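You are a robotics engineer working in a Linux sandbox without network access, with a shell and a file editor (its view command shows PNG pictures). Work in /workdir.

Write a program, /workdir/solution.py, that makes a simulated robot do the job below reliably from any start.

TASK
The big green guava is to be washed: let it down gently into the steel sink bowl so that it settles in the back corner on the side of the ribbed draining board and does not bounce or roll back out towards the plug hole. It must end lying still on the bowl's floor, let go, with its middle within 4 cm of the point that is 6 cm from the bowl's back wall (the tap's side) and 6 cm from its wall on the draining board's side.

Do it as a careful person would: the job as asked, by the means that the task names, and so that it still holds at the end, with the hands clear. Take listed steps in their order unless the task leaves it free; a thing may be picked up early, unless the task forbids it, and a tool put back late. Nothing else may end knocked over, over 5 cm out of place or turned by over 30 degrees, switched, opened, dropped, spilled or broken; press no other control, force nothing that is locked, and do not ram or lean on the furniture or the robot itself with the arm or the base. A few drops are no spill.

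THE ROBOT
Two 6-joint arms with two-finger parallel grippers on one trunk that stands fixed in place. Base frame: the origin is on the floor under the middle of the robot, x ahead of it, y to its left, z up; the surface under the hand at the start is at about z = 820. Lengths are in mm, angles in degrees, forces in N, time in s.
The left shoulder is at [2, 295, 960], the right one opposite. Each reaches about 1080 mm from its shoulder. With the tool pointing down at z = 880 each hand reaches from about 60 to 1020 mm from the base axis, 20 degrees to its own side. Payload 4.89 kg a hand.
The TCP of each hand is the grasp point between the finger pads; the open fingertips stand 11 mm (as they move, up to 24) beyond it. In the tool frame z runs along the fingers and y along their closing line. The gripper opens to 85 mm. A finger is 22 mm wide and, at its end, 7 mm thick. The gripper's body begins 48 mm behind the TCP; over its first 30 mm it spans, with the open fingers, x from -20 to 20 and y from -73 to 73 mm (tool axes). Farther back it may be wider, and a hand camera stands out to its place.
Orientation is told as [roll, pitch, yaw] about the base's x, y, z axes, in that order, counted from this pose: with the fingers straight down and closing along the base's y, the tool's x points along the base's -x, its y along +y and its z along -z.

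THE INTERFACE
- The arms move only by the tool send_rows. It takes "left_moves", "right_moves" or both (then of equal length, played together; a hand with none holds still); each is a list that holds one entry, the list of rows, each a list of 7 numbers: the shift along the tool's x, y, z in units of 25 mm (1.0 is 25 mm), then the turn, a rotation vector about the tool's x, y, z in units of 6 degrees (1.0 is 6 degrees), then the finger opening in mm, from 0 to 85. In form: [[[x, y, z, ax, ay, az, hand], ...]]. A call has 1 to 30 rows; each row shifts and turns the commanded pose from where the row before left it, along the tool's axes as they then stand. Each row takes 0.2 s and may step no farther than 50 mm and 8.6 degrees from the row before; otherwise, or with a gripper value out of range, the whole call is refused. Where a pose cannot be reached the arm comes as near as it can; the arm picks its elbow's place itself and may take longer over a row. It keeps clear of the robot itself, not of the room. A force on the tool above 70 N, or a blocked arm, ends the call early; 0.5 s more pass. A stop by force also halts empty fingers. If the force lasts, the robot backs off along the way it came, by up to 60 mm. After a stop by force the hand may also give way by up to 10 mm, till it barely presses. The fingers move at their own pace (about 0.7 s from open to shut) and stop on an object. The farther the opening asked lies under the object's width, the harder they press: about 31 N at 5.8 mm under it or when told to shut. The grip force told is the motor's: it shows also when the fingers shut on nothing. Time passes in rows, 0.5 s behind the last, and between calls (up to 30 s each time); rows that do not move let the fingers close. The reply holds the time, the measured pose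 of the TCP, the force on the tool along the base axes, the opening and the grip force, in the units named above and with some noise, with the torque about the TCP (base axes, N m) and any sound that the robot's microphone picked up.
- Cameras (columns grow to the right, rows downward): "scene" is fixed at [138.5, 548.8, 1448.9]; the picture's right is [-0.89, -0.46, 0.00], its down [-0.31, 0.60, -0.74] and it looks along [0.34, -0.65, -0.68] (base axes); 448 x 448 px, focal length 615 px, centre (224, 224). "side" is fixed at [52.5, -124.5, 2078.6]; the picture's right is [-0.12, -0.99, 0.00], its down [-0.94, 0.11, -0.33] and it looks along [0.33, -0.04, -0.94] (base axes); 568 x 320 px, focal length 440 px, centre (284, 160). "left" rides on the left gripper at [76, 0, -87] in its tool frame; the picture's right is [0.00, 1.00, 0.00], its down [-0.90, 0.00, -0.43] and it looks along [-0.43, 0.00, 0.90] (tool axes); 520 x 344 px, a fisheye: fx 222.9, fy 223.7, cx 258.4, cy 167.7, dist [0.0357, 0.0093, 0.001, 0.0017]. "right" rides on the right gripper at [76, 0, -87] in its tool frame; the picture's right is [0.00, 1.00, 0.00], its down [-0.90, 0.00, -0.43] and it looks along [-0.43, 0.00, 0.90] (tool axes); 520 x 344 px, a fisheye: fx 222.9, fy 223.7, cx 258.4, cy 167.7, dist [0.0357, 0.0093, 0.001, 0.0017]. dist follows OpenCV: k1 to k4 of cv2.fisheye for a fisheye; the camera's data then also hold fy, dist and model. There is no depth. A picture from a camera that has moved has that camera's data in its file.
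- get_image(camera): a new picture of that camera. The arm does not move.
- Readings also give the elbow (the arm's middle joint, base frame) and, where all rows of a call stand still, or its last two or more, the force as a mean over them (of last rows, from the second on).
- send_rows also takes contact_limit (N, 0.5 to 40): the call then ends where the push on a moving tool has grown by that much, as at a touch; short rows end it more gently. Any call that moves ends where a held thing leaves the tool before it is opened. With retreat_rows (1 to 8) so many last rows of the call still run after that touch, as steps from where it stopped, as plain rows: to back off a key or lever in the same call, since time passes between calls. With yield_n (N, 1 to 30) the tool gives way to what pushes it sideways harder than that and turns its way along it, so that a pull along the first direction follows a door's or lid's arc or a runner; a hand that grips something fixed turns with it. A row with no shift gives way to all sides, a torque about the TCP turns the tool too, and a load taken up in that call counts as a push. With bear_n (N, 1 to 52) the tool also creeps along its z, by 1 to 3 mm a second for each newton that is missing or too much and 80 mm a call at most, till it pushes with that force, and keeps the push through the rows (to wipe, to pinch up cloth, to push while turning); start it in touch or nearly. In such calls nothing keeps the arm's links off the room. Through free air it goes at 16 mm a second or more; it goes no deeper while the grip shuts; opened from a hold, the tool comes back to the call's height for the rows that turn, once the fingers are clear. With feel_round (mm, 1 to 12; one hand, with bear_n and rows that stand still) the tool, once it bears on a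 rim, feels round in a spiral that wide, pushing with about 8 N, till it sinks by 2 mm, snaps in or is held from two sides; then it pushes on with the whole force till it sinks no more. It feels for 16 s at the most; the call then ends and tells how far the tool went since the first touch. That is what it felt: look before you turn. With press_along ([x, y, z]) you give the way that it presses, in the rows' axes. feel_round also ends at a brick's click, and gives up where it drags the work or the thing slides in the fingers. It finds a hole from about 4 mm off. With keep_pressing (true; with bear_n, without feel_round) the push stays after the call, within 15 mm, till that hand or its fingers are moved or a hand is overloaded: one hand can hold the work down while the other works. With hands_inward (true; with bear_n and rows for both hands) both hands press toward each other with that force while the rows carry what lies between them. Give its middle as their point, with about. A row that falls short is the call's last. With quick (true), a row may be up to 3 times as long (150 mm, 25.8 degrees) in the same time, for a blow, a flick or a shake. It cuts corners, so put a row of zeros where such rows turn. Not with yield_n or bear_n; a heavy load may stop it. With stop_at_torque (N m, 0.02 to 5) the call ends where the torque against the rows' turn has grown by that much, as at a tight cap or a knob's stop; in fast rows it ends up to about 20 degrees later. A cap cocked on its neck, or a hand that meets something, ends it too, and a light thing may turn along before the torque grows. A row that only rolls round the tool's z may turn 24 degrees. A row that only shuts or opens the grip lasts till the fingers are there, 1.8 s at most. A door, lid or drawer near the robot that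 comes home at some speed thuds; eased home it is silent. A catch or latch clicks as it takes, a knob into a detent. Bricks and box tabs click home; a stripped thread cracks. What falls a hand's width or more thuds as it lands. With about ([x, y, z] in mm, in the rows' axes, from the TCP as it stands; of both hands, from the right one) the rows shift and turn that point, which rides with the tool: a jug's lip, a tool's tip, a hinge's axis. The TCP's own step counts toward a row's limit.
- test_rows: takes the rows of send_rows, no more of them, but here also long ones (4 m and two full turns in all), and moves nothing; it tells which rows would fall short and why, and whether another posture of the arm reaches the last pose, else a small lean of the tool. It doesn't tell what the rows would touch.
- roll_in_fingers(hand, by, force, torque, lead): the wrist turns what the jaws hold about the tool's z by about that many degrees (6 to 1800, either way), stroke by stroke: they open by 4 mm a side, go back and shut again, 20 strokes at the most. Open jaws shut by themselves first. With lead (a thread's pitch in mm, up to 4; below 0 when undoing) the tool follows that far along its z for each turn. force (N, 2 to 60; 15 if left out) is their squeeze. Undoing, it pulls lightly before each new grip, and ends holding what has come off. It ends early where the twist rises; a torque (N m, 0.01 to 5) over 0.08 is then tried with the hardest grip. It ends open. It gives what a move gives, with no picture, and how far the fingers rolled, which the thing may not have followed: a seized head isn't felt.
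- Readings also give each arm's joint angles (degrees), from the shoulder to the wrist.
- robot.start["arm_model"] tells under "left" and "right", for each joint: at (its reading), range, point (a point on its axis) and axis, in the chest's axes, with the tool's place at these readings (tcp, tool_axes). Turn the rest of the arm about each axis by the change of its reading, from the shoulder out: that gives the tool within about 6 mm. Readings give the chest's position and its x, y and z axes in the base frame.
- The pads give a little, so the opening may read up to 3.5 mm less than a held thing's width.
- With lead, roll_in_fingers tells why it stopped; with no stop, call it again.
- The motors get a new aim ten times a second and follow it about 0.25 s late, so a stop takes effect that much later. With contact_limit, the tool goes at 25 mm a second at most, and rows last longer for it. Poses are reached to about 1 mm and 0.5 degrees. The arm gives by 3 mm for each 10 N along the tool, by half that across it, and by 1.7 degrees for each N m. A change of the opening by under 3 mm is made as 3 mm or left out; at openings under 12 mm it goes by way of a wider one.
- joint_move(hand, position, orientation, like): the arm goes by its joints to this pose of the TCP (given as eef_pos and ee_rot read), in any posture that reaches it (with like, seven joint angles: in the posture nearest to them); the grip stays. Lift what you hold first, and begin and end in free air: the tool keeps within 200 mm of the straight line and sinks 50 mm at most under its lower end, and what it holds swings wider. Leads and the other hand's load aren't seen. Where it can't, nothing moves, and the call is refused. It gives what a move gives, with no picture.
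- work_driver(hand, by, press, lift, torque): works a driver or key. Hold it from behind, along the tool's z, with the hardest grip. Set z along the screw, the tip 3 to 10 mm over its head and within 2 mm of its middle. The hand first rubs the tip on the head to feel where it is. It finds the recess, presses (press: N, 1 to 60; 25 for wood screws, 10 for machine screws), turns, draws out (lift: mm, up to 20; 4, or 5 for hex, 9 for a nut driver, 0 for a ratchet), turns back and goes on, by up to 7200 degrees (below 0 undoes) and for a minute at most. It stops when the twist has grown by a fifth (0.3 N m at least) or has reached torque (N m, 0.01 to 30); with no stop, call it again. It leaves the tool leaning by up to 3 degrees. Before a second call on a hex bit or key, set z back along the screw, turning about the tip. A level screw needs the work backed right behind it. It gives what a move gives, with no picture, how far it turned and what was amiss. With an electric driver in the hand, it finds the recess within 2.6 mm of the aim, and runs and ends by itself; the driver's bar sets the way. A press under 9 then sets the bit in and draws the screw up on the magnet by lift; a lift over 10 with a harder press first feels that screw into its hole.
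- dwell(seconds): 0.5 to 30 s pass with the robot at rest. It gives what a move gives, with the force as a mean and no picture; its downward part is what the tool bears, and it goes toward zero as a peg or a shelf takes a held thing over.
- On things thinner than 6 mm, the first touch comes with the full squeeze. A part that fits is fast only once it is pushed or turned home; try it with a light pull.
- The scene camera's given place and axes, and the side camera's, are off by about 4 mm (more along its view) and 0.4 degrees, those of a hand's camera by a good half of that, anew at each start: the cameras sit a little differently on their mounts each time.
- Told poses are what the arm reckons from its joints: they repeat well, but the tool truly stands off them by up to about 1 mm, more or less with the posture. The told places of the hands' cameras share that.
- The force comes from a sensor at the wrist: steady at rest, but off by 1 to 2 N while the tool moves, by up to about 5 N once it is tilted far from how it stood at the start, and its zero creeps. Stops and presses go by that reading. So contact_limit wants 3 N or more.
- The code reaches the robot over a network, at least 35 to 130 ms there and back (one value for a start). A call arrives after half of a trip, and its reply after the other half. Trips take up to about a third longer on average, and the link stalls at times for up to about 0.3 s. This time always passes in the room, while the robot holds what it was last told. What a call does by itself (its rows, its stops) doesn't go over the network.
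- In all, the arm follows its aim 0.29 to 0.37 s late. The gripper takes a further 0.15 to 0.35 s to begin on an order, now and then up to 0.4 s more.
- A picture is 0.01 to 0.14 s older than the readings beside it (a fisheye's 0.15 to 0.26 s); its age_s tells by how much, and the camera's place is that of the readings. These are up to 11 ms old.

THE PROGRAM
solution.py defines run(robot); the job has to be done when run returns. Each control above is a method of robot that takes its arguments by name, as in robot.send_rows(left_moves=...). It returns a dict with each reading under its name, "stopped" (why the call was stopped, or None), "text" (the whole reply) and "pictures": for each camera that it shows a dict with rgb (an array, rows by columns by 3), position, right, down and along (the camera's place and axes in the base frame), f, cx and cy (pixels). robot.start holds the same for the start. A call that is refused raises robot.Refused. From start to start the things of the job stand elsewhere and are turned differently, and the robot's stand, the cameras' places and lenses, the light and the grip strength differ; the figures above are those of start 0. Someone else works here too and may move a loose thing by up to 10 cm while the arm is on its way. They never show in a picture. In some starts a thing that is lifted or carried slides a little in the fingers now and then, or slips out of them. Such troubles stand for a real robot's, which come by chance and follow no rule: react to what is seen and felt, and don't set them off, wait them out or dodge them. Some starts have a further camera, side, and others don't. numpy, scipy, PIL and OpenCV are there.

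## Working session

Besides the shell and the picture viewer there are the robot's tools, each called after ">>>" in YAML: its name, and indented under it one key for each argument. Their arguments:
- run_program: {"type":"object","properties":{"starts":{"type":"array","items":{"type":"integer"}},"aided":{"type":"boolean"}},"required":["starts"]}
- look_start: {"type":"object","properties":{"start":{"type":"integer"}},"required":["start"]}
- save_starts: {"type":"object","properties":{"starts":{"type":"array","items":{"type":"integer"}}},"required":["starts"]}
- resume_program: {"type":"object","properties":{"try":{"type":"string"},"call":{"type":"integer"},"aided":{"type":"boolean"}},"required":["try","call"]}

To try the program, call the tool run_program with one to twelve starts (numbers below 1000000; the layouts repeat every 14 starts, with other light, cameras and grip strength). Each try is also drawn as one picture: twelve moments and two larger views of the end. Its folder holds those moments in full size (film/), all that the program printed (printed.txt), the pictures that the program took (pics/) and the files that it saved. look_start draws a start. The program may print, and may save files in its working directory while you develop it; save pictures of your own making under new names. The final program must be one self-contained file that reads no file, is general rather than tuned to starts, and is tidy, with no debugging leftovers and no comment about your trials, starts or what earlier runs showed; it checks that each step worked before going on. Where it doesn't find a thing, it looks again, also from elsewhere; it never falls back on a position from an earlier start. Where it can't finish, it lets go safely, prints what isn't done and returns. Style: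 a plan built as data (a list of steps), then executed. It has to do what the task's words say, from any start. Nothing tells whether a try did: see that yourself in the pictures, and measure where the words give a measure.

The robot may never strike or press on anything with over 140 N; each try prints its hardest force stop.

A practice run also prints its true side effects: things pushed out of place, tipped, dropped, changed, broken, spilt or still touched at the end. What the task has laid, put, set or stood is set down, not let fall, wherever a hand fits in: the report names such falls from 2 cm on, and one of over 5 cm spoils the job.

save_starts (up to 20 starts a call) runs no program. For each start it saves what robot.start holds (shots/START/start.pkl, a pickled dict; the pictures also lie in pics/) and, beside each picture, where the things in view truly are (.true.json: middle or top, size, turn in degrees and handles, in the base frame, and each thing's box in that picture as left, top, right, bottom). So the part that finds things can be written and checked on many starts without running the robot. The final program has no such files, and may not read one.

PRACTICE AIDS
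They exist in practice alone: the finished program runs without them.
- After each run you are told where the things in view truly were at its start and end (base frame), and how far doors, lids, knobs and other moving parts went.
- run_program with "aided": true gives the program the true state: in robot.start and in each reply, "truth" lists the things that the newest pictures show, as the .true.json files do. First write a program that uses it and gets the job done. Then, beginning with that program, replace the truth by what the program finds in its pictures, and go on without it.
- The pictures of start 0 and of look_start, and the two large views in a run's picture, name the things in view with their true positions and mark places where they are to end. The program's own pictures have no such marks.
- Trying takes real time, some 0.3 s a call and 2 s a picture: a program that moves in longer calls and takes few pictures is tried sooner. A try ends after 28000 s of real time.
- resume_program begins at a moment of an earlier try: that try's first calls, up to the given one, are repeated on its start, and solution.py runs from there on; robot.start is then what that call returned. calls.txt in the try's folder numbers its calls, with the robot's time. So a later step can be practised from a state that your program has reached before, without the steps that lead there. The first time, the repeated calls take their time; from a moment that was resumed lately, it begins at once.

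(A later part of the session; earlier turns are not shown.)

```bash
cd /workdir && ls && wc -l v1.py && cat v1.py
```

```text
a.png
b.png
camlib.py
exp1.py
exphead.py
kin.py
m1.png
m1.py
m2.py
m3.py
mont.py
pics
runs
sheet.py
sheet_left.png
sheet_right.png
sheet_scene.png
sheet_side.png
shots
sinkfit.py
solution.py
start0
t1.py
t2.py
v1.py
671 v1.py
"""Lower the guava into the sink bowl's back corner beside the draining board.

The hand cameras find the bowl and the guava. The right hand takes the guava with the
wrist leaning, so that the fingers fit into the corner, and lowers it until it feels the floor.

Units are mm, degrees, N and s. Everything is planned in the sink's frame: the origin is the
middle of the bowl at the height of its rim, x points to the tap, y away from the draining
board, z up. A pose is [x, y, z, yaw, lean]; lean tips the wrist towards the hand's camera.
"""
import itertools
from collections import namedtuple

import cv2
import numpy as np
from scipy.spatial.distance import cdist
from scipy.spatial.transform import Rotation

# The sink unit, in its own frame.
RIM_HALF = np.array([185.0, 215.0])
FLOOR_HALF = np.array([173.0, 202.5])
EDGE_ROUNDING = 2.0                      # the edges show this far inside the walls
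CORNER_RADIUS = 45.0
DEPTH = 170.0
COUNTER_Z = 822.0                        # roughly, in the base frame; the fit corrects it
WORKTOP = ((-290.0, 290.0), (-680.0, 290.0))
KITCHEN_WALL_X = 335.0
TAP_TUBES = (
    ([(235, 0, 0), (235, 0, 253), (207, 0, 320), (140, 0, 348), (73, 0, 320), (45, 0, 253),
      (45, 0, 205)], 14.0),
    ([(235, 0, 0), (235, 0, 70), (235, -50, 50), (235, -68, 150)], 22.0),
)

# The guava and its goal.
GUAVA_RADIUS = 36.0
ON_TOP_Z = 31.0
ON_FLOOR_Z = 35.0 - DEPTH
GOAL = np.array([RIM_HALF[0] - 60.0, 60.0 - RIM_HALF[1], ON_FLOOR_Z])
GOAL_TOLERANCE = 25.0                    # leaves room for the cameras' error within 40 mm

# The hands.
OPEN, SQUEEZE = 85.0, 58.0
HELD_WIDTHS = (62.0, 82.0)
CORNER_YAW, CORNER_LEAN = -45.0, 15.0
STANDOFF = 65.0
TOUCH = 4.0
TRAVEL_Z = 65.0
FRONT_LANE_X = -85.0                     # an upright hand passes in front of the spout here
SNUG, ROOMY = 5.0, 12.0                  # least and wanted clearance
PARKING = np.array([-150.0, 330.0, 290.0, 0.0, 0.0])
LOOKOUTS = (
    np.array([-50.0, -130.0, 220.0, 0.0, 0.0]),
    np.array([20.0, -340.0, 240.0, 0.0, 0.0]),
    np.array([-90.0, 60.0, 200.0, 0.0, 0.0]),
    np.array([-120.0, -420.0, 260.0, 0.0, 0.0]),
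)
MAX_SETBACKS = 8

TOOL_DOWN = np.diag([-1.0, 1.0, -1.0])


class Setback(Exception):
    """A step's check failed; the plan goes back and tries again."""


# ---------------------------------------------------------------- geometry

def unit(vectors):
    return vectors / np.linalg.norm(vectors, axis=-1, keepdims=True)


def about_z(degrees):
    return Rotation.from_rotvec(np.multiply.outer(np.radians(degrees), [0, 0, 1])).as_matrix()


def tool_axes(poses):
    angles = np.stack([-poses[..., 4], poses[..., 3]], axis=-1)
    return Rotation.from_euler("yz", angles, degrees=True).as_matrix() @ TOOL_DOWN


def shifted(pose, offset):
    return pose + np.r_[offset, 0.0, 0.0]


def backed_off(pose, distance):
    return shifted(pose, -distance * tool_axes(pose)[:, 2])


def raised(pose, height):
    return shifted(pose, [0.0, 0.0, max(0.0, height - pose[2])])


def subdivide(way, step, turn=6.0):
    """Points or poses along a polyline, without its first one."""
    pieces = []
    for a, b in itertools.pairwise(np.asarray(way, float)):
        count = max(np.linalg.norm((b - a)[:3]) / step, np.linalg.norm((b - a)[3:]) / turn)
        pieces.extend(np.linspace(a, b, int(np.ceil(count)) + 1)[1:])
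    return np.array(pieces or [way[-1]], float)


def tube(corners, radius, step):
    """Spheres [x, y, z, radius] along a polyline."""
    centres = np.vstack([corners[0], subdivide(corners, step)])
    return np.c_[centres, np.full(len(centres), radius)]


def inside_bowl(points):
    """How far points lie inside the bowl's walls at their height (negative outside)."""
    share = np.clip(-points[..., 2:3] / DEPTH, 0.0, 1.0)
    over = np.abs(points[..., :2]) - (RIM_HALF + share * (FLOOR_HALF - RIM_HALF) - CORNER_RADIUS)
    return (CORNER_RADIUS - np.linalg.norm(np.maximum(over, 0.0), axis=-1)
            - np.minimum(over.max(axis=-1), 0.0))


def lattice(centre, spans, steps):
    axes = [np.arange(-span, span + 1e-6, step) for span, step in zip(spans, steps)]
    return centre + np.stack(np.meshgrid(*axes, indexing="ij"), axis=-1).reshape(-1, len(axes))


def climb(score, best, stages):
    """Coarse-to-fine search; a stage is (spans, steps, width of the edge looked for)."""
    for spans, steps, reach in stages:
        candidates = lattice(best, spans, steps)
        best = candidates[score(candidates, reach).argmax()]
    return best


class Frame:
    """A level frame, given in the base frame by [x, y, z, yaw]."""

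    def __init__(self, place=(0.0, 0.0, 0.0, 0.0)):
        self.place = np.array(place, float)
        self.axes = about_z(self.place[3])

    def point(self, base_point):
        return (np.asarray(base_point) - self.place[:3]) @ self.axes

    def vector(self, base_vector):
        return np.asarray(base_vector) @ self.axes


# ---------------------------------------------------------------- seeing

class View:
    """A hand camera's picture, as brightness and guava colour at points of a frame."""

    def __init__(self, picture, frame):
        self.position = frame.point(picture["position"])
        self.axes = frame.vector([picture[name] for name in ("right", "down", "along")]).T
        self.focal = np.array([picture["f"], picture["fy"]])
        self.centre = np.array([picture["cx"], picture["cy"]])
        self.distortion = np.r_[np.asarray(picture["dist"])[::-1], 1.0]
        rgb = cv2.GaussianBlur(np.asarray(picture["rgb"], np.float32), (0, 0), 0.8)
        midtones = rgb[(rgb[..., 1] > 40) & (rgb[..., 1] < 230)]
        if len(midtones):
            rgb /= np.median(midtones / midtones[:, 1:2], axis=0).clip(0.7, 1.4)
        hue = cv2.cvtColor(rgb, cv2.COLOR_RGB2HSV)[..., 0]
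        strength = (rgb[..., 1] - rgb[..., 2]) / (rgb[..., 1] + rgb[..., 2] + 10.0)
        green = np.clip(strength / 0.4, 0.0, 1.0) * np.interp(hue, [55, 68, 102, 118], [0, 1, 1, 0])
        self.green = green.astype(np.float32)
        self.bright = np.log(rgb.mean(axis=2) + 15.0).astype(np.float32)

    def read(self, layer, points):
        """The layer's values where the points show; NaN outside the picture."""
        local = (points.reshape(-1, 3) - self.position) @ self.axes
        sideways = np.maximum(np.linalg.norm(local[:, :2], axis=1), 1e-9)
        angle = np.minimum(np.arctan2(sideways, local[:, 2]), 1.5)
        radius = angle * np.polyval(self.distortion, angle ** 2)
        pixels = self.centre + self.focal * local[:, :2] * (radius / sideways)[:, None]
        padded = np.pad(pixels, ((0, -len(pixels) % 1024), (0, 0))).astype(np.float32)
        values = cv2.remap(layer, padded.reshape(-1, 1024, 2), None, cv2.INTER_LINEAR,
                           borderMode=cv2.BORDER_CONSTANT, borderValue=np.nan)
        return values.ravel()[:len(pixels)].reshape(points.shape[:-1])


def bowl_edges():
    """Points along the straight edges of the rim and the floor, and their outward normals."""
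    points, normals = [], []
    for (half, z), axis, side in itertools.product(
            ((RIM_HALF, 0.0), (FLOOR_HALF, -DEPTH)), (0, 1), (-1, 1)):
        for along in np.linspace(-1, 1, 12) * (half[1 - axis] - CORNER_RADIUS):
            normal = side * np.eye(3)[axis]
            points.append(normal * (half[axis] - EDGE_ROUNDING) + along * np.eye(3)[1 - axis]
                          + [0, 0, z])
            normals.append(normal)
    return np.array(points), np.array(normals)


def bowl_match(view, places, reach):
    """How well the bowl's edges show in the view, for each place [x, y, z, yaw]."""
    points, normals = bowl_edges()
    probes = np.concatenate([points - reach * normals, points, points + reach * normals])
    probes = probes @ about_z(places[:, 3]).transpose(0, 2, 1) + places[:, None, :3]
    bright = view.read(view.bright, probes).reshape(len(places), 3, -1, 4)
    steps = np.nan_to_num(np.diff(bright, axis=1)).mean(axis=-1)
    return np.sqrt(np.linalg.norm(steps, axis=1)).mean(axis=-1)


def find_bowl(picture):
    """The bowl's place [x, y, z, yaw] in the base frame, or None."""
    view = View(picture, Frame())
    below = np.r_[view.position[:2] + [120.0, 0.0], COUNTER_Z, 0.0]
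    places = lattice(below, (200, 240, 0, 12), (8, 8, 1, 4))
    matches = np.concatenate([bowl_match(view, part, 9.0) for part in np.array_split(places, 8)])
    stages = (((8, 8, 24, 3), (4, 4, 8, 1), 6.0),
              ((4, 4, 8, 1), (2, 2, 4, 0.5), 4.0),
              ((2, 2, 4, 0.5), (0.5, 0.5, 2, 0.25), 3.0))
    fits = []
    for _ in range(4):
        seed = places[matches.argmax()]
        fits.append(climb(lambda p, reach: bowl_match(view, p, reach), seed, stages))
        matches[np.linalg.norm(places[:, :2] - seed[:2], axis=1) < 30.0] = 0.0
    quality = bowl_match(view, np.array(fits), 3.0)
    return fits[quality.argmax()] if quality.max() > 0.38 else None


def guava_match(view, centres, reach):
    """How well a green ball's outline shows in the view (0 to 1), for each centre."""
    towards = view.position - centres
    distance = np.linalg.norm(towards, axis=1)
    across = unit(np.cross(towards, [0.3, 1.0, 0.0]))
    upward = unit(np.cross(towards, across))
    angles = np.linspace(0, 2 * np.pi, 48, endpoint=False)[None, :, None]
    spokes = np.cos(angles) * across[:, None] + np.sin(angles) * upward[:, None]
    outline = GUAVA_RADIUS / np.sqrt(np.maximum(1 - (GUAVA_RADIUS / distance) ** 2, 0.1))
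    radii = np.stack([0.55 * outline, outline - reach, outline + reach])
    rings = centres[None, :, None] + radii[:, :, None, None] * spokes
    green, bright = view.read(view.green, rings), view.read(view.bright, rings[1:])
    edge = np.maximum(green[1] - green[2], 0.0) + 0.6 * np.abs(bright[0] - bright[1])
    return np.nan_to_num(green[0] * green[1] * np.tanh(1.5 * edge)).mean(axis=1)


def fit_guava(views, guess, height_span):
    """The centre near the guess that fits all views, and the match in the worst of them."""
    def score(centres, reach):
        return sum(guava_match(view, centres, reach) for view in views)

    stages = [((span, span, share * height_span), (step, step, 1.5 * step), reach)
              for span, share, step, reach in ((16, 1.0, 4, 6.0), (4, 0.5, 2, 4.0), (2, 0.25, 1, 3.0))]
    centre = climb(score, np.asarray(guess, float), stages)
    return centre, min(guava_match(view, centre[None], 4.0)[0] for view in views)


def find_guava(view):
    """The guava's centre, resting on the worktop or in the bowl, or None."""
    xs, ys = (np.arange(low, high, 10.0) for low, high in WORKTOP)
    seeds = np.array(list(itertools.product(xs, ys, (ON_TOP_Z, ON_FLOOR_Z))))
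    room = inside_bowl(seeds)
    seeds = seeds[np.where(seeds[:, 2] > 0, room < 10.0, room > GUAVA_RADIUS - 12.0)]
    seeds = seeds[view.read(view.green, seeds) > 0.25]
    fits = [fit_guava([view], level[guava_match(view, level, 9.0).argmax()], 0.0)
            for level in (seeds[seeds[:, 2] > 0], seeds[seeds[:, 2] < 0]) if len(level)]
    centre, match = max(fits, key=lambda fit: fit[1], default=(None, 0.0))
    return centre if match > 0.3 else None


def find_clutter(views, guava):
    """Points on the things that stand round the guava, from the parallax between the views."""
    return np.empty((0, 3))


# ---------------------------------------------------------------- keeping clear

def hand_spheres(opening):
    """The gripper, its camera and the wrist as spheres in the tool's frame."""
    pad, knuckle = opening / 2, 68.5 - 0.39 * (OPEN - opening)
    parts = [tube([(x, side * (pad + 3), 8), (x, side * (pad + 5), -12), (x, side * knuckle, -37),
                   (x, side * 63, -85)], 5.0, 9.0)
             for x, side in itertools.product((-7.5, 7.5), (-1, 1))]
    parts.append(tube([(-40, -12, -110), (-40, 12, -110)], 16.0, 12.0))
    parts.append(tube([(76, -8, -95), (76, 8, -95)], 23.0, 16.0))
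    parts.append(tube([(0, 0, -92), (0, 0, -262)], 43.0, 25.0))
    return np.vstack(parts)


class Room:
    """Tells how close the right arm comes to the sink, the tap and the things about."""

    def __init__(self, start, frame):
        model, chest = start["arm_model"]["right"], np.array(start["chest axes"])
        joints = np.flatnonzero(np.any(model["axis"], axis=1))
        self.pivots = frame.point(np.array(model["point"])[joints] @ chest + start["chest position"])
        self.hinges = unit(frame.vector(np.array(model["axis"])[joints] @ chest))
        self.tcp = frame.point(np.array(model["tcp"]) @ chest + start["chest position"])
        self.tool_z = frame.vector(np.array(model["tool_axes"])[2] @ chest)
        self.tap = np.vstack([tube(corners, radius, 15.0) for corners, radius in TAP_TUBES])
        self.clutter = np.empty((0, 3))

    def joint_points(self, poses):
        """A point on each joint's axis, shoulder first, with the tool at the poses."""
        aim_z, turns = tool_axes(poses)[:, :, 2], np.zeros((len(poses), 5))
        for _ in range(20):
            rotation, shift = np.tile(np.eye(3), (len(poses), 1, 1)), np.zeros((len(poses), 3))
            pivots, hinges = [], []
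            for pivot, hinge, turn in zip(self.pivots, self.hinges, turns.T):
                pivots.append(rotation @ pivot + shift)
                hinges.append(rotation @ hinge)
                rotation = rotation @ Rotation.from_rotvec(np.outer(turn, hinge)).as_matrix()
                shift = pivots[-1] - rotation @ pivot
            pivots, hinges = np.stack(pivots, axis=1), np.stack(hinges, axis=1)
            tcp, tool_z = rotation @ self.tcp + shift, rotation @ self.tool_z
            miss = np.c_[poses[:, :3] - tcp, 300.0 * (aim_z - tool_z)]
            if np.abs(miss).max() < 0.5:
                break
            jacobian = np.concatenate([np.cross(hinges, tcp[:, None] - pivots),
                                       300.0 * np.cross(hinges, tool_z[:, None])], axis=2)
            change = (miss[:, None] @ np.linalg.pinv(jacobian))[:, 0]
            turns += change / np.maximum(1.0, np.abs(change).max(axis=1, keepdims=True) / 0.4)
        return pivots

    def arm_spheres(self, poses):
        """The wrist's links and the forearm as spheres, with a margin; one set for each pose."""
        elbow, forearm_end, bend = self.joint_points(poses)[:, 2:].transpose(1, 0, 2)
        wrist = poses[:, :3] - 242.0 * tool_axes(poses)[:, :, 2]
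        links = ((wrist, bend, (0.4, 0.8, 1.2), 50.0),
                 (bend, forearm_end, (0.3, 0.6, 1.25), 55.0),
                 (forearm_end, elbow, (0.0,), 77.0),
                 (forearm_end, elbow, (0.15, 0.3, 0.45, 0.6, 0.8), 55.0))
        return np.stack([np.c_[a + share * (b - a), np.full(len(poses), radius)]
                         for a, b, shares, radius in links for share in shares], axis=1)
< truncated lines 348-369 >
...lse the one with the most room; and its clearance."""
        best = None, -np.inf
        for way in ways:
            gap = self.clearance(way, opening, loaded)
            if gap > best[1] + 1.0:
                best = way, gap
            if gap >= ROOMY:
                break
        return best

    def shaft(self, low, opening, loaded=False):
        """A way from the travel height down to a pose: straight, or else beside the spout."""
        asides = [(0, 0, 0)] + [size * np.array(side) for size in (40.0, 90.0, 150.0)
                                for side in ((-1, 0, 0), (0, -1, 0), (0, 1, 0), (-0.7, -0.7, 0))]
        ways = ([raised(shifted(low, aside), TRAVEL_Z), shifted(low, aside), low] for aside in asides)
        return self.freest(ways, opening, loaded)

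    def route(self, start, goal, opening, loaded=False):
        """A free way between two poses, and its clearance."""
        def ways():
            yield [start, goal]
            up = self.shaft(start, opening, loaded)[0][::-1]
            down = self.shaft(goal, opening, loaded)[0]
            for height in TRAVEL_Z + np.array([0.0, 35.0, 70.0, 130.0]):
                first, last = raised(up[-1], height), raised(down[0], height)
                lane = [np.r_[min(FRONT_LANE_X, end[0]), end[1:3], 0.0, 0.0] for end in (first, last)]
                yield [*up, first, last, *down]
                yield [*up, first, *lane, last, *down]

        return self.freest(ways(), opening, loaded)

    def grasp(self, guava):
        """The pose that takes the guava with the most room, and its clearance.

        The corner's own attitude comes first, as it sets the guava down the way up it lay.
        """
        yaws = sorted(np.arange(-120.0, 136.0, 15.0), key=lambda yaw: abs(yaw - CORNER_YAW))
        best = None, -np.inf
        for lean, yaw in itertools.product((CORNER_LEAN, 0.0, 27.0, -CORNER_LEAN), yaws):
            pose = np.r_[guava, yaw, lean]
            ready = backed_off(pose, STANDOFF)
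            gap = self.clearance([ready, pose], OPEN)
            if gap > best[1] + 2.0:
                gap = min(gap, self.shaft(ready, OPEN)[1])
            if gap > best[1] + 2.0:
                best = pose, gap
            if gap >= ROOMY:
                return pose, gap
        return best

    def landing(self, opening):
        """The pose nearest to the goal at which the hand can open, or None."""
        for outward, lean in itertools.product(np.arange(0.0, 20.0), (CORNER_LEAN, 10.0, 5.0)):
            pose = np.r_[GOAL + [-outward, outward, 0.0], CORNER_YAW, lean]
            if self.clearance([backed_off(pose, STANDOFF), pose], opening) >= SNUG:
                return pose
        return None


# ---------------------------------------------------------------- moving

class Hands:
    """Moves the hands and takes their pictures, in the terms of a frame."""

    def __init__(self, robot):
        self.robot, self.readings, self.frame = robot, robot.start, Frame()
        self.opening = {"left": OPEN, "right": OPEN}

    def pose(self, hand="right"):
        _, pitch, yaw = self.readings[f"{hand}_ee_rot"]
        return np.r_[self.frame.point(self.readings[f"{hand}_eef_pos"]), yaw - self.frame.place[3], -pitch]

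    def width(self):
        return self.readings["right_grip_width"]

    def holding(self):
        return self.opening["right"] == SQUEEZE and HELD_WIDTHS[0] < self.width() < HELD_WIDTHS[1]

    def follow(self, way, step, hand="right", **options):
        """Go through the poses at `step` mm a row; tells why the hand stopped early, if it did."""
        position = self.pose(hand)[:3]
        turned = Rotation.from_euler("xyz", self.readings[f"{hand}_ee_rot"], degrees=True)
        axes = self.frame.axes.T @ turned.as_matrix() @ TOOL_DOWN
        poses, rows = subdivide([self.pose(hand), *way], step), []
        for pose, next_axes in zip(poses, tool_axes(poses)):
            turn = Rotation.from_matrix(axes.T @ next_axes).as_rotvec(degrees=True)
            rows.append(np.r_[(pose[:3] - position) @ axes / 25.0, turn / 6.0, self.opening[hand]].tolist())
            position, axes = pose[:3], next_axes
        for first in range(0, len(rows), 30):
            self.readings = self.robot.send_rows(**{f"{hand}_moves": [rows[first:first + 30]]}, **options)
            if self.readings["stopped"]:
                break
        print('   DBG', hand, self.readings['time'], self.pose(hand).round(1), self.readings[f'{hand}_ft_force'], self.width(), self.readings['stopped'], [l for l in self.readings['text'].split('\n') if ':' not in l or 'sound' in l])
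        return self.readings["stopped"]

    def move(self, way, step=25.0, hand="right", **options):
        stopped = self.follow(way, step, hand, **options)
        if stopped:
            raise Setback(f"the {hand} hand's move ended early ({stopped})")
        if np.linalg.norm((self.pose(hand) - way[-1])[:3]) > 8.0:
            raise Setback(f"the {hand} hand fell short of its aim")

    def grip(self, opening):
        self.opening["right"] = float(opening)
        self.readings = self.robot.send_rows(right_moves=[[[0.0] * 6 + [self.opening["right"]]] * 4])
        print('   DBG grip', opening, self.width(), self.readings['right_gripper_force'], self.readings['right_ft_force'])

    def wait(self, seconds):
        self.readings = self.robot.dwell(seconds=seconds)

    def picture(self, hand="right"):
        return self.robot.get_image(camera=hand)["pictures"][hand]

    def view(self, hand="right"):
        return View(self.picture(hand), self.frame)


# ---------------------------------------------------------------- the job

class Job:
    """The steps of the plan, with what they have found so far."""

    def __init__(self, robot):
        self.start, self.hands = robot.start, Hands(robot)
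        self.room = self.guava = self.grasp = self.landing = self.release_opening = None

    def set_frame(self, place):
        self.hands.frame = Frame(place)
        self.room = Room(self.start, self.hands.frame)
        print('   DBG bowl', np.round(place, 1))

    def travel(self, goal):
        loaded = self.hands.holding()
        way, gap = self.room.route(self.hands.pose(), goal, self.hands.width(), loaded)
        print('   DBG route', round(gap, 1), len(way))
        if gap < min(SNUG, self.room.clearance(way[:1], self.hands.width(), loaded) - 2.0):
            raise Setback("no free way for the right arm")
        self.hands.move(way[1:], step=15.0 if loaded or goal[2] < TRAVEL_Z else 25.0)

    def locate_bowl(self):
        place = find_bowl(self.hands.picture("left"))
        if place is None:
            pose = self.hands.pose("left")
            if np.linalg.norm(np.array(self.hands.readings["left_eef_pos"]) - self.start["left_eef_pos"]) < 120.0:
                self.hands.move([shifted(pose, [-45.0, 0.0, 25.0])], hand="left")
            raise Setback("the sink bowl is not in sight")
        self.set_frame(place)

    def park_left_hand(self):
        pose = self.hands.pose("left")
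        in_front = np.r_[min(pose[0], PARKING[0]), pose[1], PARKING[2:]]
        self.hands.move([in_front, PARKING], hand="left")

    def confirm_bowl(self):
        for lookout in (LOOKOUTS[0], shifted(LOOKOUTS[0], [-40.0, 70.0, 20.0])):
            self.travel(lookout)
            place = find_bowl(self.hands.picture())
            print('   DBG right bowl', place)
            if place is not None and np.abs(place - self.hands.frame.place).max() < 20.0:
                self.set_frame((place + self.hands.frame.place) / 2)
                return
        raise Setback("the right camera does not see the bowl where the left one saw it")

    def locate_guava(self):
        if self.hands.opening["right"] < OPEN:
            self.hands.grip(OPEN)
        for lookout in LOOKOUTS:
            self.travel(lookout)
            self.guava = find_guava(self.hands.view())
            print('   DBG guava', self.guava)
            if self.guava is not None:
                return
        raise Setback("the guava is not in sight")

    def inspect_guava(self):
        if self.guava[2] > 0:
            above = np.r_[self.guava[0], min(self.guava[1], -200.0), 225.0, 0.0, 0.0]
        else:
            above = np.r_[FRONT_LANE_X, np.clip(self.guava[1], -100.0, 40.0), 150.0, 0.0, 0.0]
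        views = []
        for offset in ((0, 30, 0), (0, -30, 0), (-55, -30, 0)):
            self.travel(shifted(above, offset))
            views.append(self.hands.view())
        guess = find_guava(views[-1])
        if guess is None:
            raise Setback("the guava is no longer where it was seen")
        centre, match = fit_guava(views, guess, 18.0)
        print('   DBG inspect', guess, centre, match)
        if match < 0.3 or np.linalg.norm((centre - self.guava)[:2]) > 60.0:
            raise Setback("the guava has moved")
        self.guava = centre
        if centre[2] > 0:
            self.room.clutter = find_clutter(views, centre)

    def approach_guava(self):
        self.grasp, gap = self.room.grasp(self.guava)
        print('   DBG grasp', self.grasp, gap)
        if gap < 1.0:
            raise Setback("the hand finds no room round the guava")
        self.travel(backed_off(self.grasp, STANDOFF))
        centre, match = fit_guava([self.hands.view()], self.guava, 0.0)
        print('   DBG ready', centre, match)
        if match < 0.25 or np.linalg.norm(centre - self.guava) > 10.0:
            raise Setback("the guava has moved")
        self.grasp[:3] = centre

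    def take_guava(self):
        ready = backed_off(self.grasp, STANDOFF)
        stopped = self.hands.follow([backed_off(self.grasp, 50.0), self.grasp], 4.0, contact_limit=TOUCH)
        centre, match = fit_guava([self.hands.view()], self.grasp[:3], 0.0)
        print('   DBG at', centre, match)
        if not stopped and match > 0.2 and np.linalg.norm(centre - self.grasp[:3]) < 10.0:
            self.hands.grip(SQUEEZE)
            if self.hands.holding():
                return
            self.hands.grip(OPEN)
        self.hands.move([ready], step=10.0)
        raise Setback("the guava did not come between the fingers")

    def lift_guava(self):
        self.hands.move([backed_off(self.grasp, 28.0)], step=6.0)
        self.check_hold()

    def carry_to_corner(self):
        self.release_opening = min(OPEN, self.hands.width() + 10.0)
        self.landing = self.room.landing(self.release_opening)
        print('   DBG landing', self.landing)
        if self.landing is None:
            raise Setback("the hand finds no room in the corner")
        self.travel(backed_off(self.landing, STANDOFF))
        self.check_hold()

    def lower_to_floor(self):
        """A touch above the floor's height counts only if it repeats further from the walls."""
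        aim, last_touch = self.landing, np.inf
        self.hands.follow([backed_off(aim, 22.0)], 4.0, contact_limit=TOUCH)
        for _ in range(4):
            self.check_hold()
            touched = self.hands.follow([backed_off(aim, -10.0)], 1.0, contact_limit=TOUCH)
            self.check_hold()
            pose = self.hands.pose()
            if not touched:
                break
            if pose[2] < ON_FLOOR_Z + 6.0 or abs(pose[2] - last_touch) < 1.5:
                return
            last_touch, aim = pose[2], shifted(aim, [-3.0, 3.0, 0.0])
            self.hands.move([shifted(pose, [-3.0, 3.0, 4.0])], step=2.0)
        self.hands.move([backed_off(self.landing, STANDOFF)], step=8.0)
        raise Setback("the bowl's floor was not felt")

    def let_go(self):
        self.hands.grip(self.release_opening)
        self.hands.wait(1.0)
        if self.hands.width() < self.release_opening - 3.0:
            raise Setback("the fingers did not open")
        self.hands.move([backed_off(self.hands.pose(), STANDOFF)], step=4.0)

    def check_result(self):
        self.locate_guava()
        for _ in range(4):
            self.hands.wait(2.0)
            before, self.guava = self.guava, find_guava(self.hands.view())
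            if self.guava is None:
                raise Setback("the guava is not in sight")
            if np.linalg.norm(self.guava - before) < 3.0:
                break
        else:
            raise Setback("the guava does not lie still")
        miss = np.linalg.norm(self.guava - GOAL)
        if miss > GOAL_TOLERANCE:
            raise Setback(f"the guava lies {miss:.0f} mm from its goal")
        print(f"The guava lies still in the corner, {miss:.0f} mm from its goal.")

    def check_hold(self):
        if not self.hands.holding():
            raise Setback("the guava has left the fingers")

    def withdraw(self):
        """Set down whatever is held where the hand is, let go and lift the hand clear."""
        if self.room is None:
            return
        if self.hands.holding():
            pose = self.hands.pose()
            rest = ON_FLOOR_Z if inside_bowl(pose[:3]) > GUAVA_RADIUS else ON_TOP_Z
            self.hands.follow([np.r_[pose[:2], rest - 10.0, pose[3:]]], 2.0, contact_limit=TOUCH)
            self.hands.grip(min(OPEN, self.hands.width() + 10.0))
            self.hands.follow([backed_off(self.hands.pose(), STANDOFF)], 4.0)
        self.travel(LOOKOUTS[0])


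Step = namedtuple("Step", "name action retry_from")

PLAN = [
    Step("find the bowl", Job.locate_bowl, "find the bowl"),
    Step("park the left hand", Job.park_left_hand, "park the left hand"),
    Step("confirm the bowl", Job.confirm_bowl, "confirm the bowl"),
    Step("find the guava", Job.locate_guava, "find the guava"),
    Step("inspect the guava", Job.inspect_guava, "find the guava"),
    Step("approach the guava", Job.approach_guava, "find the guava"),
    Step("take the guava", Job.take_guava, "find the guava"),
    Step("lift the guava", Job.lift_guava, "find the guava"),
    Step("carry it to the corner", Job.carry_to_corner, "find the guava"),
    Step("lower it to the floor", Job.lower_to_floor, "find the guava"),
    Step("let it go", Job.let_go, "let it go"),
    Step("check where it lies", Job.check_result, "find the guava"),
]


def run(robot):
    job, names = Job(robot), [step.name for step in PLAN]
    index = setbacks = 0
    while index < len(PLAN):
        step = PLAN[index]
        try:
            step.action(job)
            index += 1
        except (Setback, robot.Refused) as setback:
            print(f"Could not {step.name}: {setback}.")
            setbacks += 1
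            if setbacks > MAX_SETBACKS:
                break
            still_held = job.hands.holding() and step.retry_from == "find the guava"
            index = names.index("carry it to the corner" if still_held else step.retry_from)
    else:
        return
    try:
        job.withdraw()
    except (Setback, robot.Refused) as setback:
        print(f"Could not withdraw: {setback}.")
    print("Not done: " + ", ".join(names[index:]) + ".")
```

```bash
cd /workdir && cat camlib.py t1.py t2.py mont.py && ls runs && ls runs/006*/ 
```

```text
import numpy as np, cv2, pickle, json, glob
def project(p, P):
    d=np.asarray(P,float)-p['position']
    x,y,z=d@p['right'],d@p['down'],d@p['along']
    if p.get('model')=='fisheye':
        r=np.hypot(x,y); th=np.arctan2(r,z); k=p['dist']; t2=th*th
        td=th*(1+t2*(k[0]+t2*(k[1]+t2*(k[2]+t2*k[3])))); s=td/np.maximum(r,1e-9)
        return np.stack([p['cx']+p['f']*x*s,p['cy']+p['fy']*y*s],-1)
    return np.stack([p['cx']+p['f']*x/z,p['cy']+p['f']*y/z],-1)
def ortho(p,z,x0,x1,y0,y1,res=1.0):
    xs=np.arange(x1,x0,-res); ys=np.arange(y1,y0,-res)
    X,Y=np.meshgrid(xs,ys,indexing='ij')
    uv=project(p,np.stack([X,Y,np.full_like(X,z)],-1)).astype(np.float32)
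    return cv2.remap(p['rgb'],uv[...,0],uv[...,1],cv2.INTER_CUBIC)
def load(i): return pickle.load(open(f'shots/{i}/start.pkl','rb'))
def truth(i):
    T={}
    for f in glob.glob(f'shots/{i}/pics/*.true.json'):
        for t in json.load(open(f))['things']:
            c=t.get('centre',t.get('top'))
            if t['name']=='rice bowl' and c[1]<-600: continue
            T[t['name']]=t
    return T
import time, solution as S
from camlib import *
np.set_printoptions(precision=1,suppress=True,linewidth=200)
E=[]
for i in range(34):
    s=load(i); T=truth(i); c=np.r_[T['sink bowl inside']['top'][:2],822,0]; t=time.time()
    b=S.find_bowl(s['pictures']['left']); t=time.time()-t
    v=S.View(s['pictures']['left'],S.Frame())
    q=S.bowl_match(v,b[None],3.)[0]; E.append(b-c)
    far=S.lattice(c,(120,120,0,0),(6,6,1,1)); far=far[np.abs(far-c)[:,:2].max(1)>20]
    out=[]
    F=S.Frame(c); g=F.point(T['guava']['centre'])
    for cam in ('left','right'):
        v2=S.View(s['pictures'][cam],F); e=S.find_guava(v2)
        out.append('None' if e is None else f'{e-g} {S.guava_match(v2,e[None],4.)[0]:.2f}')
    print(i,b-c,f'{q:.2f} {S.bowl_match(v,far,3.).max():.2f} {t:.1f}s',*out)
print(np.mean(E,0),np.std(E,0))
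F=S.Frame([510,21,822,0])
for f in sorted(glob.glob('runs/002_start2/p*_right.pkl'))+sorted(glob.glob('runs/002_start2/p*_left.pkl')):
    r=pickle.load(open(f,'rb')); cam=f[:-4].split('_')[-1]; v=S.View(r['pictures'][cam],F)
    g=F.point([t for t in r['truth'] if t['name']=='guava'][0]['centre'])
    e=S.find_guava(v); c,m=S.fit_guava([v],g+[4,-3,0],0)
    print(f[16:],g,None if e is None else e-g,c-g,round(m,2))
import time, solution as S
from camlib import *
np.set_printoptions(precision=1,suppress=True,linewidth=200)
for i in (2,4,5,8):
    s=load(i); T=truth(i); c=np.r_[T['sink bowl inside']['top'][:2],822,0]; F=S.Frame(c); R=S.Room(s,F)
    g=F.point(T['guava']['centre']); t=time.time()
    G,gap=R.grasp(g); L=R.landing(78.)
    print(i,'grasp',G,round(gap,1),'landing',L,R.landing(85.),R.joint_points(L[None])[0,3])
    way,gap=R.route(S.backed_off(G,28),S.backed_off(L,65),70,True); print(round(gap,1),np.array(way).tolist().__len__(), np.array(way)[1:-1].round().tolist())
    way,gap=R.route(S.backed_off(L,65),S.LOOKOUTS[0],78); print(round(gap,1), np.array(way)[1:-1].round().tolist())
    print([round(R.clearance([l],85)) for l in S.LOOKOUTS],[ (round(R.route(a,b,85)[1]),len(R.route(a,b,85)[0])) for a,b in zip(S.LOOKOUTS,S.LOOKOUTS[1:]+S.LOOKOUTS[:1])],time.time()-t)
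for i in (2,):
    s=load(i); T=truth(i); c=np.r_[T['sink bowl inside']['top'][:2],822,0]; F=S.Frame(c); R=S.Room(s,F)
    for x in (135,100,65,28,-20,-70,-135):
        out=[]
        for y in (165,110,50,0,-50,-110,-165):
            t=time.time(); G,gap=R.grasp(np.array([x,y,S.ON_FLOOR_Z])); out.append(f'{gap:4.0f}({G[3]:4.0f},{G[4]:3.0f},{time.time()-t:2.0f}s)')
        print(x,*out,flush=True)
import sys,pickle,cv2,numpy as np
def mont(files,out,cols=3,sc=1.0):
    ims=[]
    for f in files:
        if f.endswith('.pkl'):
            r=pickle.load(open(f,'rb')); cam=f[:-4].split('_')[-1]; im=r['pictures'][cam]['rgb'][:,:,::-1].copy()
        else: im=cv2.imread(f)
        im=cv2.resize(im,None,fx=sc,fy=sc,interpolation=cv2.INTER_CUBIC)
        cv2.putText(im,f.split('/')[-1][:-4],(5,16),0,0.5,(0,255,255),1); ims.append(im)
    H=max(i.shape[0] for i in ims); W=max(i.shape[1] for i in ims)
    ims=[cv2.copyMakeBorder(i,0,H-i.shape[0],0,W-i.shape[1],0) for i in ims]
    while len(ims)%cols: ims.append(ims[0]*0)
    cv2.imwrite(out,np.vstack([np.hstack(ims[k:k+cols]) for k in range(0,len(ims),cols)]))
if __name__=='__main__': mont(sys.argv[4:],sys.argv[1],int(sys.argv[2]),float(sys.argv[3]))
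002_start2
003_start4
005_start1
005_start10
005_start11
005_start7
006_start1
006_start10
006_start7
runs/006_start1/:
calls.txt
film
film.png
pics
printed.txt
solution.py

runs/006_start10/:
calls.txt
film
film.png
pics
printed.txt
solution.py

runs/006_start7/:
calls.txt
film
film.png
pics
printed.txt
solution.py
```

```bash
cd /workdir && sed -n 343,375p v1.py; ls runs/005_start7/pics; cat runs/005_start7/printed.txt | cut -c1-220; cat shots/5/pics/*left.true.json | head -80
```

```text
        best = None, -np.inf
        for way in ways:
            gap = self.clearance(way, opening, loaded)
            if gap > best[1] + 1.0:
                best = way, gap
            if gap >= ROOMY:
                break
        return best

    def shaft(self, low, opening, loaded=False):
        """A way from the travel height down to a pose: straight, or else beside the spout."""
        asides = [(0, 0, 0)] + [size * np.array(side) for size in (40.0, 90.0, 150.0)
                                for side in ((-1, 0, 0), (0, -1, 0), (0, 1, 0), (-0.7, -0.7, 0))]
        ways = ([raised(shifted(low, aside), TRAVEL_Z), shifted(low, aside), low] for aside in asides)
        return self.freest(ways, opening, loaded)

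    def route(self, start, goal, opening, loaded=False):
        """A free way between two poses, and its clearance."""
        def ways():
            yield [start, goal]
            up = self.shaft(start, opening, loaded)[0][::-1]
            down = self.shaft(goal, opening, loaded)[0]
            for height in TRAVEL_Z + np.array([0.0, 35.0, 70.0, 130.0]):
                first, last = raised(up[-1], height), raised(down[0], height)
                lane = [np.r_[min(FRONT_LANE_X, end[0]), end[1:3], 0.0, 0.0] for end in (first, last)]
                yield [*up, first, last, *down]
                yield [*up, first, *lane, last, *down]

        return self.freest(ways(), opening, loaded)

    def grasp(self, guava):
        """The pose that takes the guava with the most room, and its clearance.

000_left.json
000_left.png
000_right.json
000_right.png
000_scene.json
000_scene.png
000_side.json
000_side.png
001_left.json
001_left.png
005_right.json
005_right.png
008_right.json
008_right.png
010_right.json
010_right.png
012_right.json
012_right.png
015_right.json
015_right.png
017_right.json
017_right.png
020_right.json
020_right.png
036_right.json
036_right.png
038_right.json
038_right.png
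   DBG bowl [509.5  66.1 820.    0. ]
   DBG left 6.1 [-1.499e+02  3.300e+02  2.903e+02  1.000e-01 -0.000e+00] [-0.8, -0.3, 0.9] 85.3 None []
   DBG route 76.0 2
   DBG right 10.2 [ -50.1 -129.   220.     0.    -0. ] [0.0, -0.1, 0.1] 85.3 None []
   DBG right bowl [511.5  67.  820.    0. ]
   DBG bowl [510.5  66.6 820.    0. ]
   DBG route 76.0 2
   DBG right 12.4 [ -49.7 -130.6  220.3    0.    -0. ] [-0.4, -0.5, -0.3] 85.3 None []
   DBG guava [ -10. -330.   31.]
   DBG route 81.0 2
   DBG right 14.7 [ -10.6 -299.8  224.5    0.    -0. ] [-0.8, 0.5, -0.2] 85.3 None []
   DBG route 211.6 2
   DBG right 16.1 [-9.900e+00 -3.600e+02  2.254e+02  0.000e+00  1.000e-01] [-0.2, 0.4, 0.1] 85.3 None []
   DBG route 212.0 2
   DBG right 17.6 [-6.490e+01 -3.600e+02  2.247e+02  0.000e+00 -1.000e-01] [0.2, -0.2, -0.3] 85.3 None []
   DBG inspect [ -11. -327.   31.] [ -11.  -328.    32.5] 0.6880558
   DBG grasp [ -11.  -328.    32.5  -45.    15. ] 17.83145055141855
   DBG route 80.6 2
   DBG right 20.1 [ -22.4 -315.6   95.6  -44.9   14.9] [-0.3, 0.0, 0.5] 85.3 None []
   DBG ready [ -13.  -328.    32.5] 0.7953333
   DBG right 24.4 [ -14.1 -328.4   32.9  -44.9   14.9] [0.3, -0.1, 0.6] 85.3 None []
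   DBG at [ -12.  -328.    32.5] 0.6757838
   DBG grip 58.0 65.5 36.4 [-0.5, -0.9, 8.5]
   DBG right 29.5 [ -18.1 -322.8   56.6  -44.9   14.8] [0.6, 0.0, -2.6] 64.0 None []
   DBG landing [ 124. -154. -135.  -45.   15.]
   DBG route 24.4 8
   DBG right 35.5 [ 113.5 -142.6  -72.8  -45.    15. ] [0.2, 0.0, -1.7] 64.0 None []
   DBG right 38.4 [ 120.1 -150.  -113.8  -45.    15. ] [0.2, 0.2, -1.9] 64.0 None []
   DBG right 43.4 [ 123.8 -153.4 -131.1  -45.4   15.5] [0.4, 0.1, -1.9] 64.0 stopped in row 22 (right hand): the force on the tool changed by as much as was asked; the commanded pose now lies on the row's line, as far al
   DBG grip 74.0 73.9 0.0 [0.8, 0.0, 0.5]
   DBG right 51.0 [ 111.6 -141.1  -68.9  -45.4   15.5] [0.3, 0.3, -0.1] 73.9 None []
   DBG grip 85.0 85.3 0.0 [0.2, 0.3, 0.1]
   DBG route 18.7 2
   DBG right 56.6 [-5.140e+01 -1.294e+02  2.195e+02  1.000e-01  4.000e-01] [-0.4, 0.4, -0.2] 85.3 None []
   DBG guava [ 127. -157. -135.]
The guava lies still in the corner, 4 mm from its goal.
{"time_s": 0.0, "things": [{"name": "guava", "centre": [569.0, -311.0, 853.0], "size": [79.0, 72.0, 69.0], "yaw": 2.0, "tilt": 0, "foot_top_z": [818.0, 887.0], "box": [80, 151, 115, 192]}, {"name": "sink bowl inside", "top": [560.0, 21.0, 650.0], "size": [405.0, 346.0], "yaw": -90.0}, {"name": "rice bowl", "centre": [520.0, -420.0, 845.0], "size": [112.0, 107.0, 53.0], "yaw": 90.0, "tilt": 0, "foot_top_z": [818.0, 871.0], "box": [33, 123, 75, 177]}, {"name": "tap spout", "centre": [717.0, 21.0, 1092.0], "handles": [[605.0, 21.0, 1055.0]], "moves": "turns", "axis": [0.0, 0.0, 1.0], "pivot": [795.0, 21.0, 912.0], "now": 0.0, "shut_open": [0.0, 60.0], "box": [249, 258, 273, 301]}, {"name": "tomato", "centre": [396.0, -409.0, 843.0], "size": [59.0, 57.0, 49.0], "yaw": 90.0, "tilt":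 0, "foot_top_z": [818.0, 867.0], "box": [33, 72, 65, 109]}, {"name": "plate", "centre": [715.0, -450.0, 830.0], "size": [170.0, 170.0, 24.0], "yaw": 90.0, "tilt": 0, "foot_top_z": [818.0, 842.0], "box": [54, 190, 107, 247]}, {"name": "dish soap dispenser head", "centre": [637.0, -770.0, 983.0], "handles": [[650.0, -770.0, 992.0]], "moves": "slides", "axis": [0.0, 0.0, -1.0], "now": -0.0, "shut_open": [0.0, 18.0]}, {"name": "rice bowl", "centre": [520.0, -770.0, 847.0], "size": [112.0, 107.0, 53.0], "yaw": 90.0, "tilt": 0, "foot_top_z": [820.0, 873.0], "box": [-12, 141, 0, 176]}, {"name": "dish soap dispenser", "centre": [650.0, -770.0, 885.0], "size": [72.0, 72.0, 130.0], "yaw": -90.0, "tilt": 0, "foot_top_z": [820.0, 950.0], "box": [-12, 178, 21, 225]}, {"name": "tap lever", "centre": [795.0, -39.0, 892.0], "handles": [[795.0, -44.0, 958.0]], "moves": "turns", "axis": [0.0, -1.0, 0.0], "pivot": [795.0, -25.0, 872.0], "now": 0.0, "shut_open": [0.0, 40.0], "box": [223, 259, 240, 296]}, {"name": "sponge", "centre": [370.0, 350.0, 836.0], "corners": [[340.0, 395.0, 823.0], [340.0, 305.0, 823.0], [400.0, 305.0, 823.0], [400.0, 395.0, 849.0]], "top_z": 852.0, "box": [404, 42, 466, 93]}]}
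```

```bash
cd /workdir && sed -n 315,343p v1.py; python3 mont.py m1.png 3 1 runs/005_start7/pics/{008,010,012,015,017,020}_right.png runs/005_start11/pics/{008,010,012}_right.png; ls runs/005_start11/pics runs/006_start7/pics | tr '\n' ' '; cat runs/005_start7/pics/008_right.json | cut -c1-700
```

```text
        links = ((wrist, bend, (0.4, 0.8, 1.2), 50.0),
                 (bend, forearm_end, (0.3, 0.6, 1.25), 55.0),
                 (forearm_end, elbow, (0.0,), 77.0),
                 (forearm_end, elbow, (0.15, 0.3, 0.45, 0.6, 0.8), 55.0))
        return np.stack([np.c_[a + share * (b - a), np.full(len(poses), radius)]
                         for a, b, shares, radius in links for share in shares], axis=1)

    def clearance(self, way, opening, loaded=False):
        """The smallest gap along a way; a way of one pose gives the gap there."""
        poses = subdivide(way, 12.0)
        hand = hand_spheres(opening)
        if loaded:
            hand = np.vstack([hand, [0.0, 0.0, 0.0, GUAVA_RADIUS]])
        arm = self.arm_spheres(poses)
        centres = hand[:, :3] @ tool_axes(poses).transpose(0, 2, 1) + poses[:, None, :3]
        centres = np.concatenate([centres, arm[..., :3]], axis=1).reshape(-1, 3)
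        radii = np.tile(np.r_[hand[:, 3], arm[0, :, 3]], len(poses))
        room, z = inside_bowl(centres), centres[:, 2]
        gaps = [np.where(z > 0, np.hypot(np.maximum(room, 0.0), z), np.minimum(room, z + DEPTH)),
                KITCHEN_WALL_X - centres[:, 0],
                (cdist(centres, self.tap[:, :3]) - self.tap[:, 3] - ROOMY).min(axis=1)]
        if len(self.clutter):
            above = np.maximum(z[:, None] - self.clutter[:, 2], 0.0)
            gaps.append(np.hypot(cdist(centres[:, :2], self.clutter[:, :2]), above).min(axis=1))
        return (np.min(gaps, axis=0) - radii).min()

    def freest(self, ways, opening, loaded=False):
        """The first roomy way, or else the one with the most room; and its clearance."""
        best = None, -np.inf
runs/005_start11/pics: 000_left.json 000_left.png 000_right.json 000_right.png 000_scene.json 000_scene.png 000_side.json 000_side.png 001_left.json 001_left.png 005_right.json 005_right.png 008_right.json 008_right.png 010_right.json 010_right.png 012_right.json 012_right.png 015_right.json 015_right.png 017_right.json 017_right.png 020_right.json 020_right.png 036_right.json 036_right.png 038_right.json 038_right.png  runs/006_start7/pics: 000_left.json 000_left.png 000_right.json 000_right.png 000_scene.json 000_scene.png 000_side.json 000_side.png 001_left.json 001_left.png 005_right.json 005_right.png 008_right.json 008_right.png 010_right.json 010_right.png 012_right.json 012_right.png 015_right.json 015_right.png 017_right.json 017_right.png {"position": [385.1, -64.0, 1127.3], "right": [0.0001, 1.0, -0.0016], "down": [0.9023, 0.0007, 0.431], "along": [0.431, -0.0014, -0.9023], "f": 222.9, "cx": 258.4, "cy": 167.7, "fy": 223.7, "dist": [0.0357, 0.0093, 0.001, 0.0017], "model": "fisheye", "age_s": 0.236}
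```

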